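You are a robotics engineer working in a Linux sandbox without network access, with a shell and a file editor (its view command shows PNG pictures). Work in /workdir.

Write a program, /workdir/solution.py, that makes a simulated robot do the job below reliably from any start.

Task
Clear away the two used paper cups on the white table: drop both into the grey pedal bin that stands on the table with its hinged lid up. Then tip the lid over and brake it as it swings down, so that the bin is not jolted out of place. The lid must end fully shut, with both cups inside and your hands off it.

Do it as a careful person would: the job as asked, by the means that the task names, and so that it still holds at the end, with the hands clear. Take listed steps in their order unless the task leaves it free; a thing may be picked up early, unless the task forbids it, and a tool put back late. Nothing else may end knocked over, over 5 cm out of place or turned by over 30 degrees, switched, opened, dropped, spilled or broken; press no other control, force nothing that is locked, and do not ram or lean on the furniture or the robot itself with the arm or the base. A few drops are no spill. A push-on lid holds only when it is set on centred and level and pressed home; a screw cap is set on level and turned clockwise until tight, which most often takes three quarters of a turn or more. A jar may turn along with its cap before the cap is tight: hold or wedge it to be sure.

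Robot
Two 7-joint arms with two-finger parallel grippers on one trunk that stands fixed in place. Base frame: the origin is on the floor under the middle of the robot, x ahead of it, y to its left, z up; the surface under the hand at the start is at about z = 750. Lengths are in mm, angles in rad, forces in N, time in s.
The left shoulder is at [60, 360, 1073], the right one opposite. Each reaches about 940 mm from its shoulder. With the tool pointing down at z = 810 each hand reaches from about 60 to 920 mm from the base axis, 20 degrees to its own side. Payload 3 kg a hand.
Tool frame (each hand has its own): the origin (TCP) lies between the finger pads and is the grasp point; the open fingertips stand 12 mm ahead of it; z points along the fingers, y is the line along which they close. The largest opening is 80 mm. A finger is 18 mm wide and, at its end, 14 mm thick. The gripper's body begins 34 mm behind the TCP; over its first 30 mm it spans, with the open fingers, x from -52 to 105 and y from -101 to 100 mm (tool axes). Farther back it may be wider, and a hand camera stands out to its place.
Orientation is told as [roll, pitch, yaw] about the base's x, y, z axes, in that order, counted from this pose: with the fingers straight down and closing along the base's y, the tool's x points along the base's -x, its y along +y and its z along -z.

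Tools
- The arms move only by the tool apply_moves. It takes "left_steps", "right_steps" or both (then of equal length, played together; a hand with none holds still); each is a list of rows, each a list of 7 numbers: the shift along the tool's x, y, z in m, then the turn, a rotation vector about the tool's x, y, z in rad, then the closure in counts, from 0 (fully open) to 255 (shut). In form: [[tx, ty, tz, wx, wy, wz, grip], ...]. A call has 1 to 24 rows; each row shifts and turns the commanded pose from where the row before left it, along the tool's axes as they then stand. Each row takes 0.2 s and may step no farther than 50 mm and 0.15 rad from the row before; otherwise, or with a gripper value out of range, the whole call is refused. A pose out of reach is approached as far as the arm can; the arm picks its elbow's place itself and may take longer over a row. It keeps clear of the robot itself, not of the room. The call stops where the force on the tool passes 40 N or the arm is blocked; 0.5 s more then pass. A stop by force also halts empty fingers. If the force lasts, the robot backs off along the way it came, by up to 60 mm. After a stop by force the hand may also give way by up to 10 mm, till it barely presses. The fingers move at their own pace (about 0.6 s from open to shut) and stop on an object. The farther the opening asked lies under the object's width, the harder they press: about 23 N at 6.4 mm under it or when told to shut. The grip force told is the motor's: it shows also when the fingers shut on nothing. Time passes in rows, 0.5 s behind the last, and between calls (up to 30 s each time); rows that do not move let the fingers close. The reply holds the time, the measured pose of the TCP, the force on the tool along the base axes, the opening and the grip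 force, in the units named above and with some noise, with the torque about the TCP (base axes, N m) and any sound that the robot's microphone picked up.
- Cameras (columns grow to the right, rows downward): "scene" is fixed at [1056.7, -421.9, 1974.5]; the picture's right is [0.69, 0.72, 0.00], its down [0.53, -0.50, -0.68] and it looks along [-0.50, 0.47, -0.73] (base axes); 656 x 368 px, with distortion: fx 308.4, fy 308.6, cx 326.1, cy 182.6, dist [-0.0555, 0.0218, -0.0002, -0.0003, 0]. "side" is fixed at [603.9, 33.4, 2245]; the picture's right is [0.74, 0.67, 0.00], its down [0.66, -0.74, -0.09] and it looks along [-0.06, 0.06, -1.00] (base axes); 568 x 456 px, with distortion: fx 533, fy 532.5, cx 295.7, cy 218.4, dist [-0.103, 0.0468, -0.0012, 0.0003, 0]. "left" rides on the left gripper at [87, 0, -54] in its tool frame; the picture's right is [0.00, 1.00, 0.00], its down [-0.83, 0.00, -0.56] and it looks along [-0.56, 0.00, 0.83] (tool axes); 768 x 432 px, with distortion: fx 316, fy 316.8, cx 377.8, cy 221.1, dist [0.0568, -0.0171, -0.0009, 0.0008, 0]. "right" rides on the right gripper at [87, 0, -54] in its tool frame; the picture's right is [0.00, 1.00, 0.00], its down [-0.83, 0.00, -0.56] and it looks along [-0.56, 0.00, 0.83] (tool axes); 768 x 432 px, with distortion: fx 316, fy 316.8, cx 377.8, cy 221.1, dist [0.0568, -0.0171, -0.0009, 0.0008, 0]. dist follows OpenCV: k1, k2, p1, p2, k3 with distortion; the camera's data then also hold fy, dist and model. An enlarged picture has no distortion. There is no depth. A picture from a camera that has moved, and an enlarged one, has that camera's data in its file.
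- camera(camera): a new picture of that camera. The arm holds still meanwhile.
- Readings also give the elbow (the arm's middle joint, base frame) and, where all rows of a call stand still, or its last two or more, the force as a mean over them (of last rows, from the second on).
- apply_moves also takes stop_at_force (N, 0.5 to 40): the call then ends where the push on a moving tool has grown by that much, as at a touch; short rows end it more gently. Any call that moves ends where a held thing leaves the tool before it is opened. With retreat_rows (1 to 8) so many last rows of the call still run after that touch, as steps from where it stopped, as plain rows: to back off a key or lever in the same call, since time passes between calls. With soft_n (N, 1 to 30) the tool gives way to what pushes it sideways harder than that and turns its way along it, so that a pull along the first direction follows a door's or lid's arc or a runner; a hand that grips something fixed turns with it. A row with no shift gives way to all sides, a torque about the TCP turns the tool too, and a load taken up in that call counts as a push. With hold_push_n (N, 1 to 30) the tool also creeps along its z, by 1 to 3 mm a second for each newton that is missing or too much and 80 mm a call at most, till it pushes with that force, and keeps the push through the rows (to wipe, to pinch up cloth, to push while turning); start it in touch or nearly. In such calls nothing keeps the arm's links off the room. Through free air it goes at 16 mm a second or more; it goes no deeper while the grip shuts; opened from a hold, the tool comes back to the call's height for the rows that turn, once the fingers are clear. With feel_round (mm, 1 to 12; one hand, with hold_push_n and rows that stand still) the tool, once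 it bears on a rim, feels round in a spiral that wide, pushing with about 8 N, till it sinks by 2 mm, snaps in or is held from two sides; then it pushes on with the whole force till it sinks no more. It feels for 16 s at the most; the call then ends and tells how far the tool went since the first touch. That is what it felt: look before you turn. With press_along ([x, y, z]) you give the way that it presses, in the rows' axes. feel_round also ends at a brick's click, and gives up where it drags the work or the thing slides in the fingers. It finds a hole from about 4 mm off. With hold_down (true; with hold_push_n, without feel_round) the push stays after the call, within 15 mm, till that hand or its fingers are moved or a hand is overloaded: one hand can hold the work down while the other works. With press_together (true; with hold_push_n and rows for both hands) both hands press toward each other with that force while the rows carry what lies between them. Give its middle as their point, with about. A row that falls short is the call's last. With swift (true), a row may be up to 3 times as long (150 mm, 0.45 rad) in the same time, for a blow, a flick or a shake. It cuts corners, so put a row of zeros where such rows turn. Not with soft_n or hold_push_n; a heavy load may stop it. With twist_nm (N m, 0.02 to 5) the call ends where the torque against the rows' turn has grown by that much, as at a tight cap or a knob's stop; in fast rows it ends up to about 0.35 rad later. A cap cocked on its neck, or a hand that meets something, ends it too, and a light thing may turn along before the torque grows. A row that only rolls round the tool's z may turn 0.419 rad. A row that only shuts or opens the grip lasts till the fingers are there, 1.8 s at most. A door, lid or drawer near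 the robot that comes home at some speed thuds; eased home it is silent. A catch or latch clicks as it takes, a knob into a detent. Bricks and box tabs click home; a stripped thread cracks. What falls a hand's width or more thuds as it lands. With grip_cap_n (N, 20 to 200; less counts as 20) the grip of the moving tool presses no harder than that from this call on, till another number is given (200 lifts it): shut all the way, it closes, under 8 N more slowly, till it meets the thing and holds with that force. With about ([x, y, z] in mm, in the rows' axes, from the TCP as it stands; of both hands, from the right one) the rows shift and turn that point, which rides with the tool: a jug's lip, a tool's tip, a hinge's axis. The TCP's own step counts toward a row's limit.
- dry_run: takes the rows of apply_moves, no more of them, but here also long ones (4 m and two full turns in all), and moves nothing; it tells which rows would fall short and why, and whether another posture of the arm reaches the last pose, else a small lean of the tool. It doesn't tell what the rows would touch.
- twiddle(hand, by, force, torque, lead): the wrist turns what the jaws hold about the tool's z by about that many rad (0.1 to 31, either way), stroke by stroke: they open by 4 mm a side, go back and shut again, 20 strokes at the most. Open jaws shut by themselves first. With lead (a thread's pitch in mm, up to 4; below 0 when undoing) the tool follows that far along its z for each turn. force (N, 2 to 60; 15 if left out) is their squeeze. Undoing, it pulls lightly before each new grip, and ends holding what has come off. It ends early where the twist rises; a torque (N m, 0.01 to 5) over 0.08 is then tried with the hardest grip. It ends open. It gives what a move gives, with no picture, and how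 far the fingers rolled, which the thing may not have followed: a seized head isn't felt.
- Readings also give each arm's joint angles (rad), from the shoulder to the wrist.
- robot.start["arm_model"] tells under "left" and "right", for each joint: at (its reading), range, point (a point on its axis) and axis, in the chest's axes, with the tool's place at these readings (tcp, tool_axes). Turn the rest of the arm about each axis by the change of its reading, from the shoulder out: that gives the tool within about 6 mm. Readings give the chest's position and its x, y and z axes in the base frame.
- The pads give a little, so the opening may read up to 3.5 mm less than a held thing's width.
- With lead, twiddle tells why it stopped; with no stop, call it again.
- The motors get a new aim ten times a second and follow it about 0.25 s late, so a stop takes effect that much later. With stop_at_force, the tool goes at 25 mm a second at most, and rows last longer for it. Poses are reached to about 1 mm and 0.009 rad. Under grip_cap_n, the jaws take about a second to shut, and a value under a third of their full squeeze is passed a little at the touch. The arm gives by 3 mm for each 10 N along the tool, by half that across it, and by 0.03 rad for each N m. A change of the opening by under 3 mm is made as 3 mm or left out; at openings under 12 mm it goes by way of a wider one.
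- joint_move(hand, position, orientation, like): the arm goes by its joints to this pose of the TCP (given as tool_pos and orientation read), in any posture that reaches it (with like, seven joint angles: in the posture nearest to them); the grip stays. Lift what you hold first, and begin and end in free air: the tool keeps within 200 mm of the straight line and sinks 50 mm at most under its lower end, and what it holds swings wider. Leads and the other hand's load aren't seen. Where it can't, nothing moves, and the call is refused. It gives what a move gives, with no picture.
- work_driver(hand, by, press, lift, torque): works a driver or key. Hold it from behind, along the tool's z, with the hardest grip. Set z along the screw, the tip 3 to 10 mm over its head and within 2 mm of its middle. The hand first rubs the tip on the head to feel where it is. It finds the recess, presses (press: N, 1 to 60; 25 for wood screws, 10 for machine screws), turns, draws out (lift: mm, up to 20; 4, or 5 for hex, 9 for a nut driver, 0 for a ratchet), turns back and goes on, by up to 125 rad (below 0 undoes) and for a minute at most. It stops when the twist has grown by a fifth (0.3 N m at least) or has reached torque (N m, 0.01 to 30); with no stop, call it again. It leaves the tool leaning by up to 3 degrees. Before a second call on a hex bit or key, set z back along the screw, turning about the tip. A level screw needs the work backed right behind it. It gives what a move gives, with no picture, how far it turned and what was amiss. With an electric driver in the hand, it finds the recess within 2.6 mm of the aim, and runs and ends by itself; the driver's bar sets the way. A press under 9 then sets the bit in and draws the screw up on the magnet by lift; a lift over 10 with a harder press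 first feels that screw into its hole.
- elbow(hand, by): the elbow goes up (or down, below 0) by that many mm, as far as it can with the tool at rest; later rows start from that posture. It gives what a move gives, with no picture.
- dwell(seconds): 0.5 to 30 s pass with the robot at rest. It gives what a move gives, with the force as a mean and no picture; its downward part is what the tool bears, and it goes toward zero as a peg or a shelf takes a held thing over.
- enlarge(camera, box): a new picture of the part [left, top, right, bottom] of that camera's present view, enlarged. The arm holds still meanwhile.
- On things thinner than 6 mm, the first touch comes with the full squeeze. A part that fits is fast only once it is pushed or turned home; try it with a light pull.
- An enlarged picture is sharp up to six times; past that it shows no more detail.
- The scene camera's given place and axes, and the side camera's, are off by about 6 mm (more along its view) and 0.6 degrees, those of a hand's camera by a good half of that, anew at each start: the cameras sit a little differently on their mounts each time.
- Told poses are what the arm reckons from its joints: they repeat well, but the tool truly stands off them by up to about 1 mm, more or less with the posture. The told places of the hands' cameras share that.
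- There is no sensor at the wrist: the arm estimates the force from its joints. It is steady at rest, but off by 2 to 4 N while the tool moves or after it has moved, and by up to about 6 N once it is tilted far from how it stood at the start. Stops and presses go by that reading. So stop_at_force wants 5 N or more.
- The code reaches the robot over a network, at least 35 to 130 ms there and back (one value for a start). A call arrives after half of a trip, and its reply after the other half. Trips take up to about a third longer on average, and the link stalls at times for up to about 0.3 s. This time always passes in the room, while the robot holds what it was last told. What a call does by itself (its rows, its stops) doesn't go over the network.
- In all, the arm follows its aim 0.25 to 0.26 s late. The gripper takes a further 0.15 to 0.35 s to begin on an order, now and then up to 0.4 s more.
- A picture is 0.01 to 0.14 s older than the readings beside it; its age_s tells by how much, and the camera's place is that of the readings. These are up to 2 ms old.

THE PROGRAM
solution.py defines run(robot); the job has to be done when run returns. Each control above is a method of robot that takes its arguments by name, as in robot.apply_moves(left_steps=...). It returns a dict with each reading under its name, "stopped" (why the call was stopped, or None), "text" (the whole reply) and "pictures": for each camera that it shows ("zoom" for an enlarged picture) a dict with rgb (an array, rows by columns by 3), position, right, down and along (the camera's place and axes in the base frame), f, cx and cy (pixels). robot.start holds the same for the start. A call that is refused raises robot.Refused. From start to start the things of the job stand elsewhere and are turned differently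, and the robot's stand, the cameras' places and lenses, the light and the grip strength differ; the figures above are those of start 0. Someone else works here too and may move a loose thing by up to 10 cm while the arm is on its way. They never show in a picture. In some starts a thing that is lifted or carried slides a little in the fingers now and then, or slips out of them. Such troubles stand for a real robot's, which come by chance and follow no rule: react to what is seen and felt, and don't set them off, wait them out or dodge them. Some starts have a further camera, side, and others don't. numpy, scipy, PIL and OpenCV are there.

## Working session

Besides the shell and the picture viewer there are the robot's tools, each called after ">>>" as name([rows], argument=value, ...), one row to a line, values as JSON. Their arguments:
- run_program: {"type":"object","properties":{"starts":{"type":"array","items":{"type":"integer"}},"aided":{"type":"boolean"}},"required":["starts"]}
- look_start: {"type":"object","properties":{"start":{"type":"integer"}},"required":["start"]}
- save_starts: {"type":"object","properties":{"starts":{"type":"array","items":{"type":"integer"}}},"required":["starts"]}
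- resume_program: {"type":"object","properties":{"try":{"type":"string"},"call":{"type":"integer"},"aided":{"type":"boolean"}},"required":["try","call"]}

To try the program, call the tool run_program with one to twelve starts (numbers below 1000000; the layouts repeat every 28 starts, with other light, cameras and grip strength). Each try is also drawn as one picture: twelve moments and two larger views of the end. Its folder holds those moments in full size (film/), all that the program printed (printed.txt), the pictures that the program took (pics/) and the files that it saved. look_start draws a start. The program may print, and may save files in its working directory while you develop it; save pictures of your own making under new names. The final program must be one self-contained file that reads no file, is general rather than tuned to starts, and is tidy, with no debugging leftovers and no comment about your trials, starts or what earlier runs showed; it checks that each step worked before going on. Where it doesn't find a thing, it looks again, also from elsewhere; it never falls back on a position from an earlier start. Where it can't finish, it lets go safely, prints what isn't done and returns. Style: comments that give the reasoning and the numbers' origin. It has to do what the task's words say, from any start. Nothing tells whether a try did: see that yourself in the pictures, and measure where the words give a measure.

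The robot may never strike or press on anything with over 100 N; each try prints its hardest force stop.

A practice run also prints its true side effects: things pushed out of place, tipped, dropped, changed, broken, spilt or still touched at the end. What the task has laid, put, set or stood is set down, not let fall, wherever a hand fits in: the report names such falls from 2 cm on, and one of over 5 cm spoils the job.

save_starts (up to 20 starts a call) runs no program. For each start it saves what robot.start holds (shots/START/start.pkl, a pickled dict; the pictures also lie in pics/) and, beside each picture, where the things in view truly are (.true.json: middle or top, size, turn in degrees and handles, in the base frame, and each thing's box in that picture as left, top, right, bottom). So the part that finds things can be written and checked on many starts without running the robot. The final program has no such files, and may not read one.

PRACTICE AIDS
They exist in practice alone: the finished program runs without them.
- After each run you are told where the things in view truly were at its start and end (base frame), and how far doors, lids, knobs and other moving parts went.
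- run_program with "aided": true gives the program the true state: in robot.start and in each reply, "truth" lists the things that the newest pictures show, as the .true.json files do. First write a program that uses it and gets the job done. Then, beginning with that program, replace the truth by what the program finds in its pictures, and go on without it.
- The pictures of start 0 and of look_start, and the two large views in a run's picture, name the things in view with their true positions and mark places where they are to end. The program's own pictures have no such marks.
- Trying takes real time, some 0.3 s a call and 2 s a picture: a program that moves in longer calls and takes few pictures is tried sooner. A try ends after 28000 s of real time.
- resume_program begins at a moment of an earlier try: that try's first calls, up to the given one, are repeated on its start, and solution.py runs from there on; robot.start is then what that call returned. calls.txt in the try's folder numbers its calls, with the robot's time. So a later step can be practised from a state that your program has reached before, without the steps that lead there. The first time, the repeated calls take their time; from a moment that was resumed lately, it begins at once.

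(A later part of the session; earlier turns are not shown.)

View /workdir/runs/064_start3079/film.png

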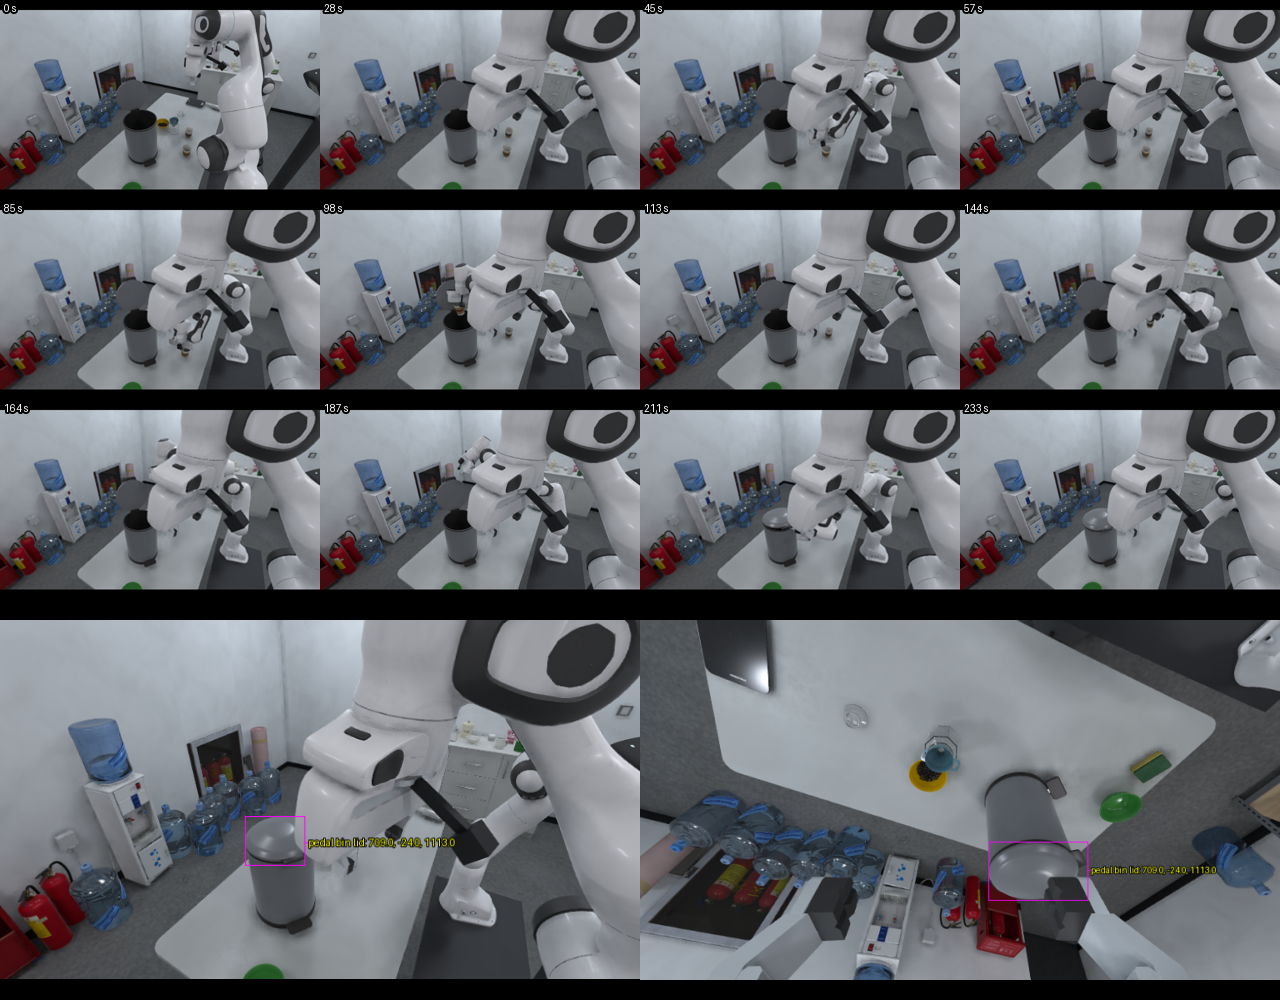

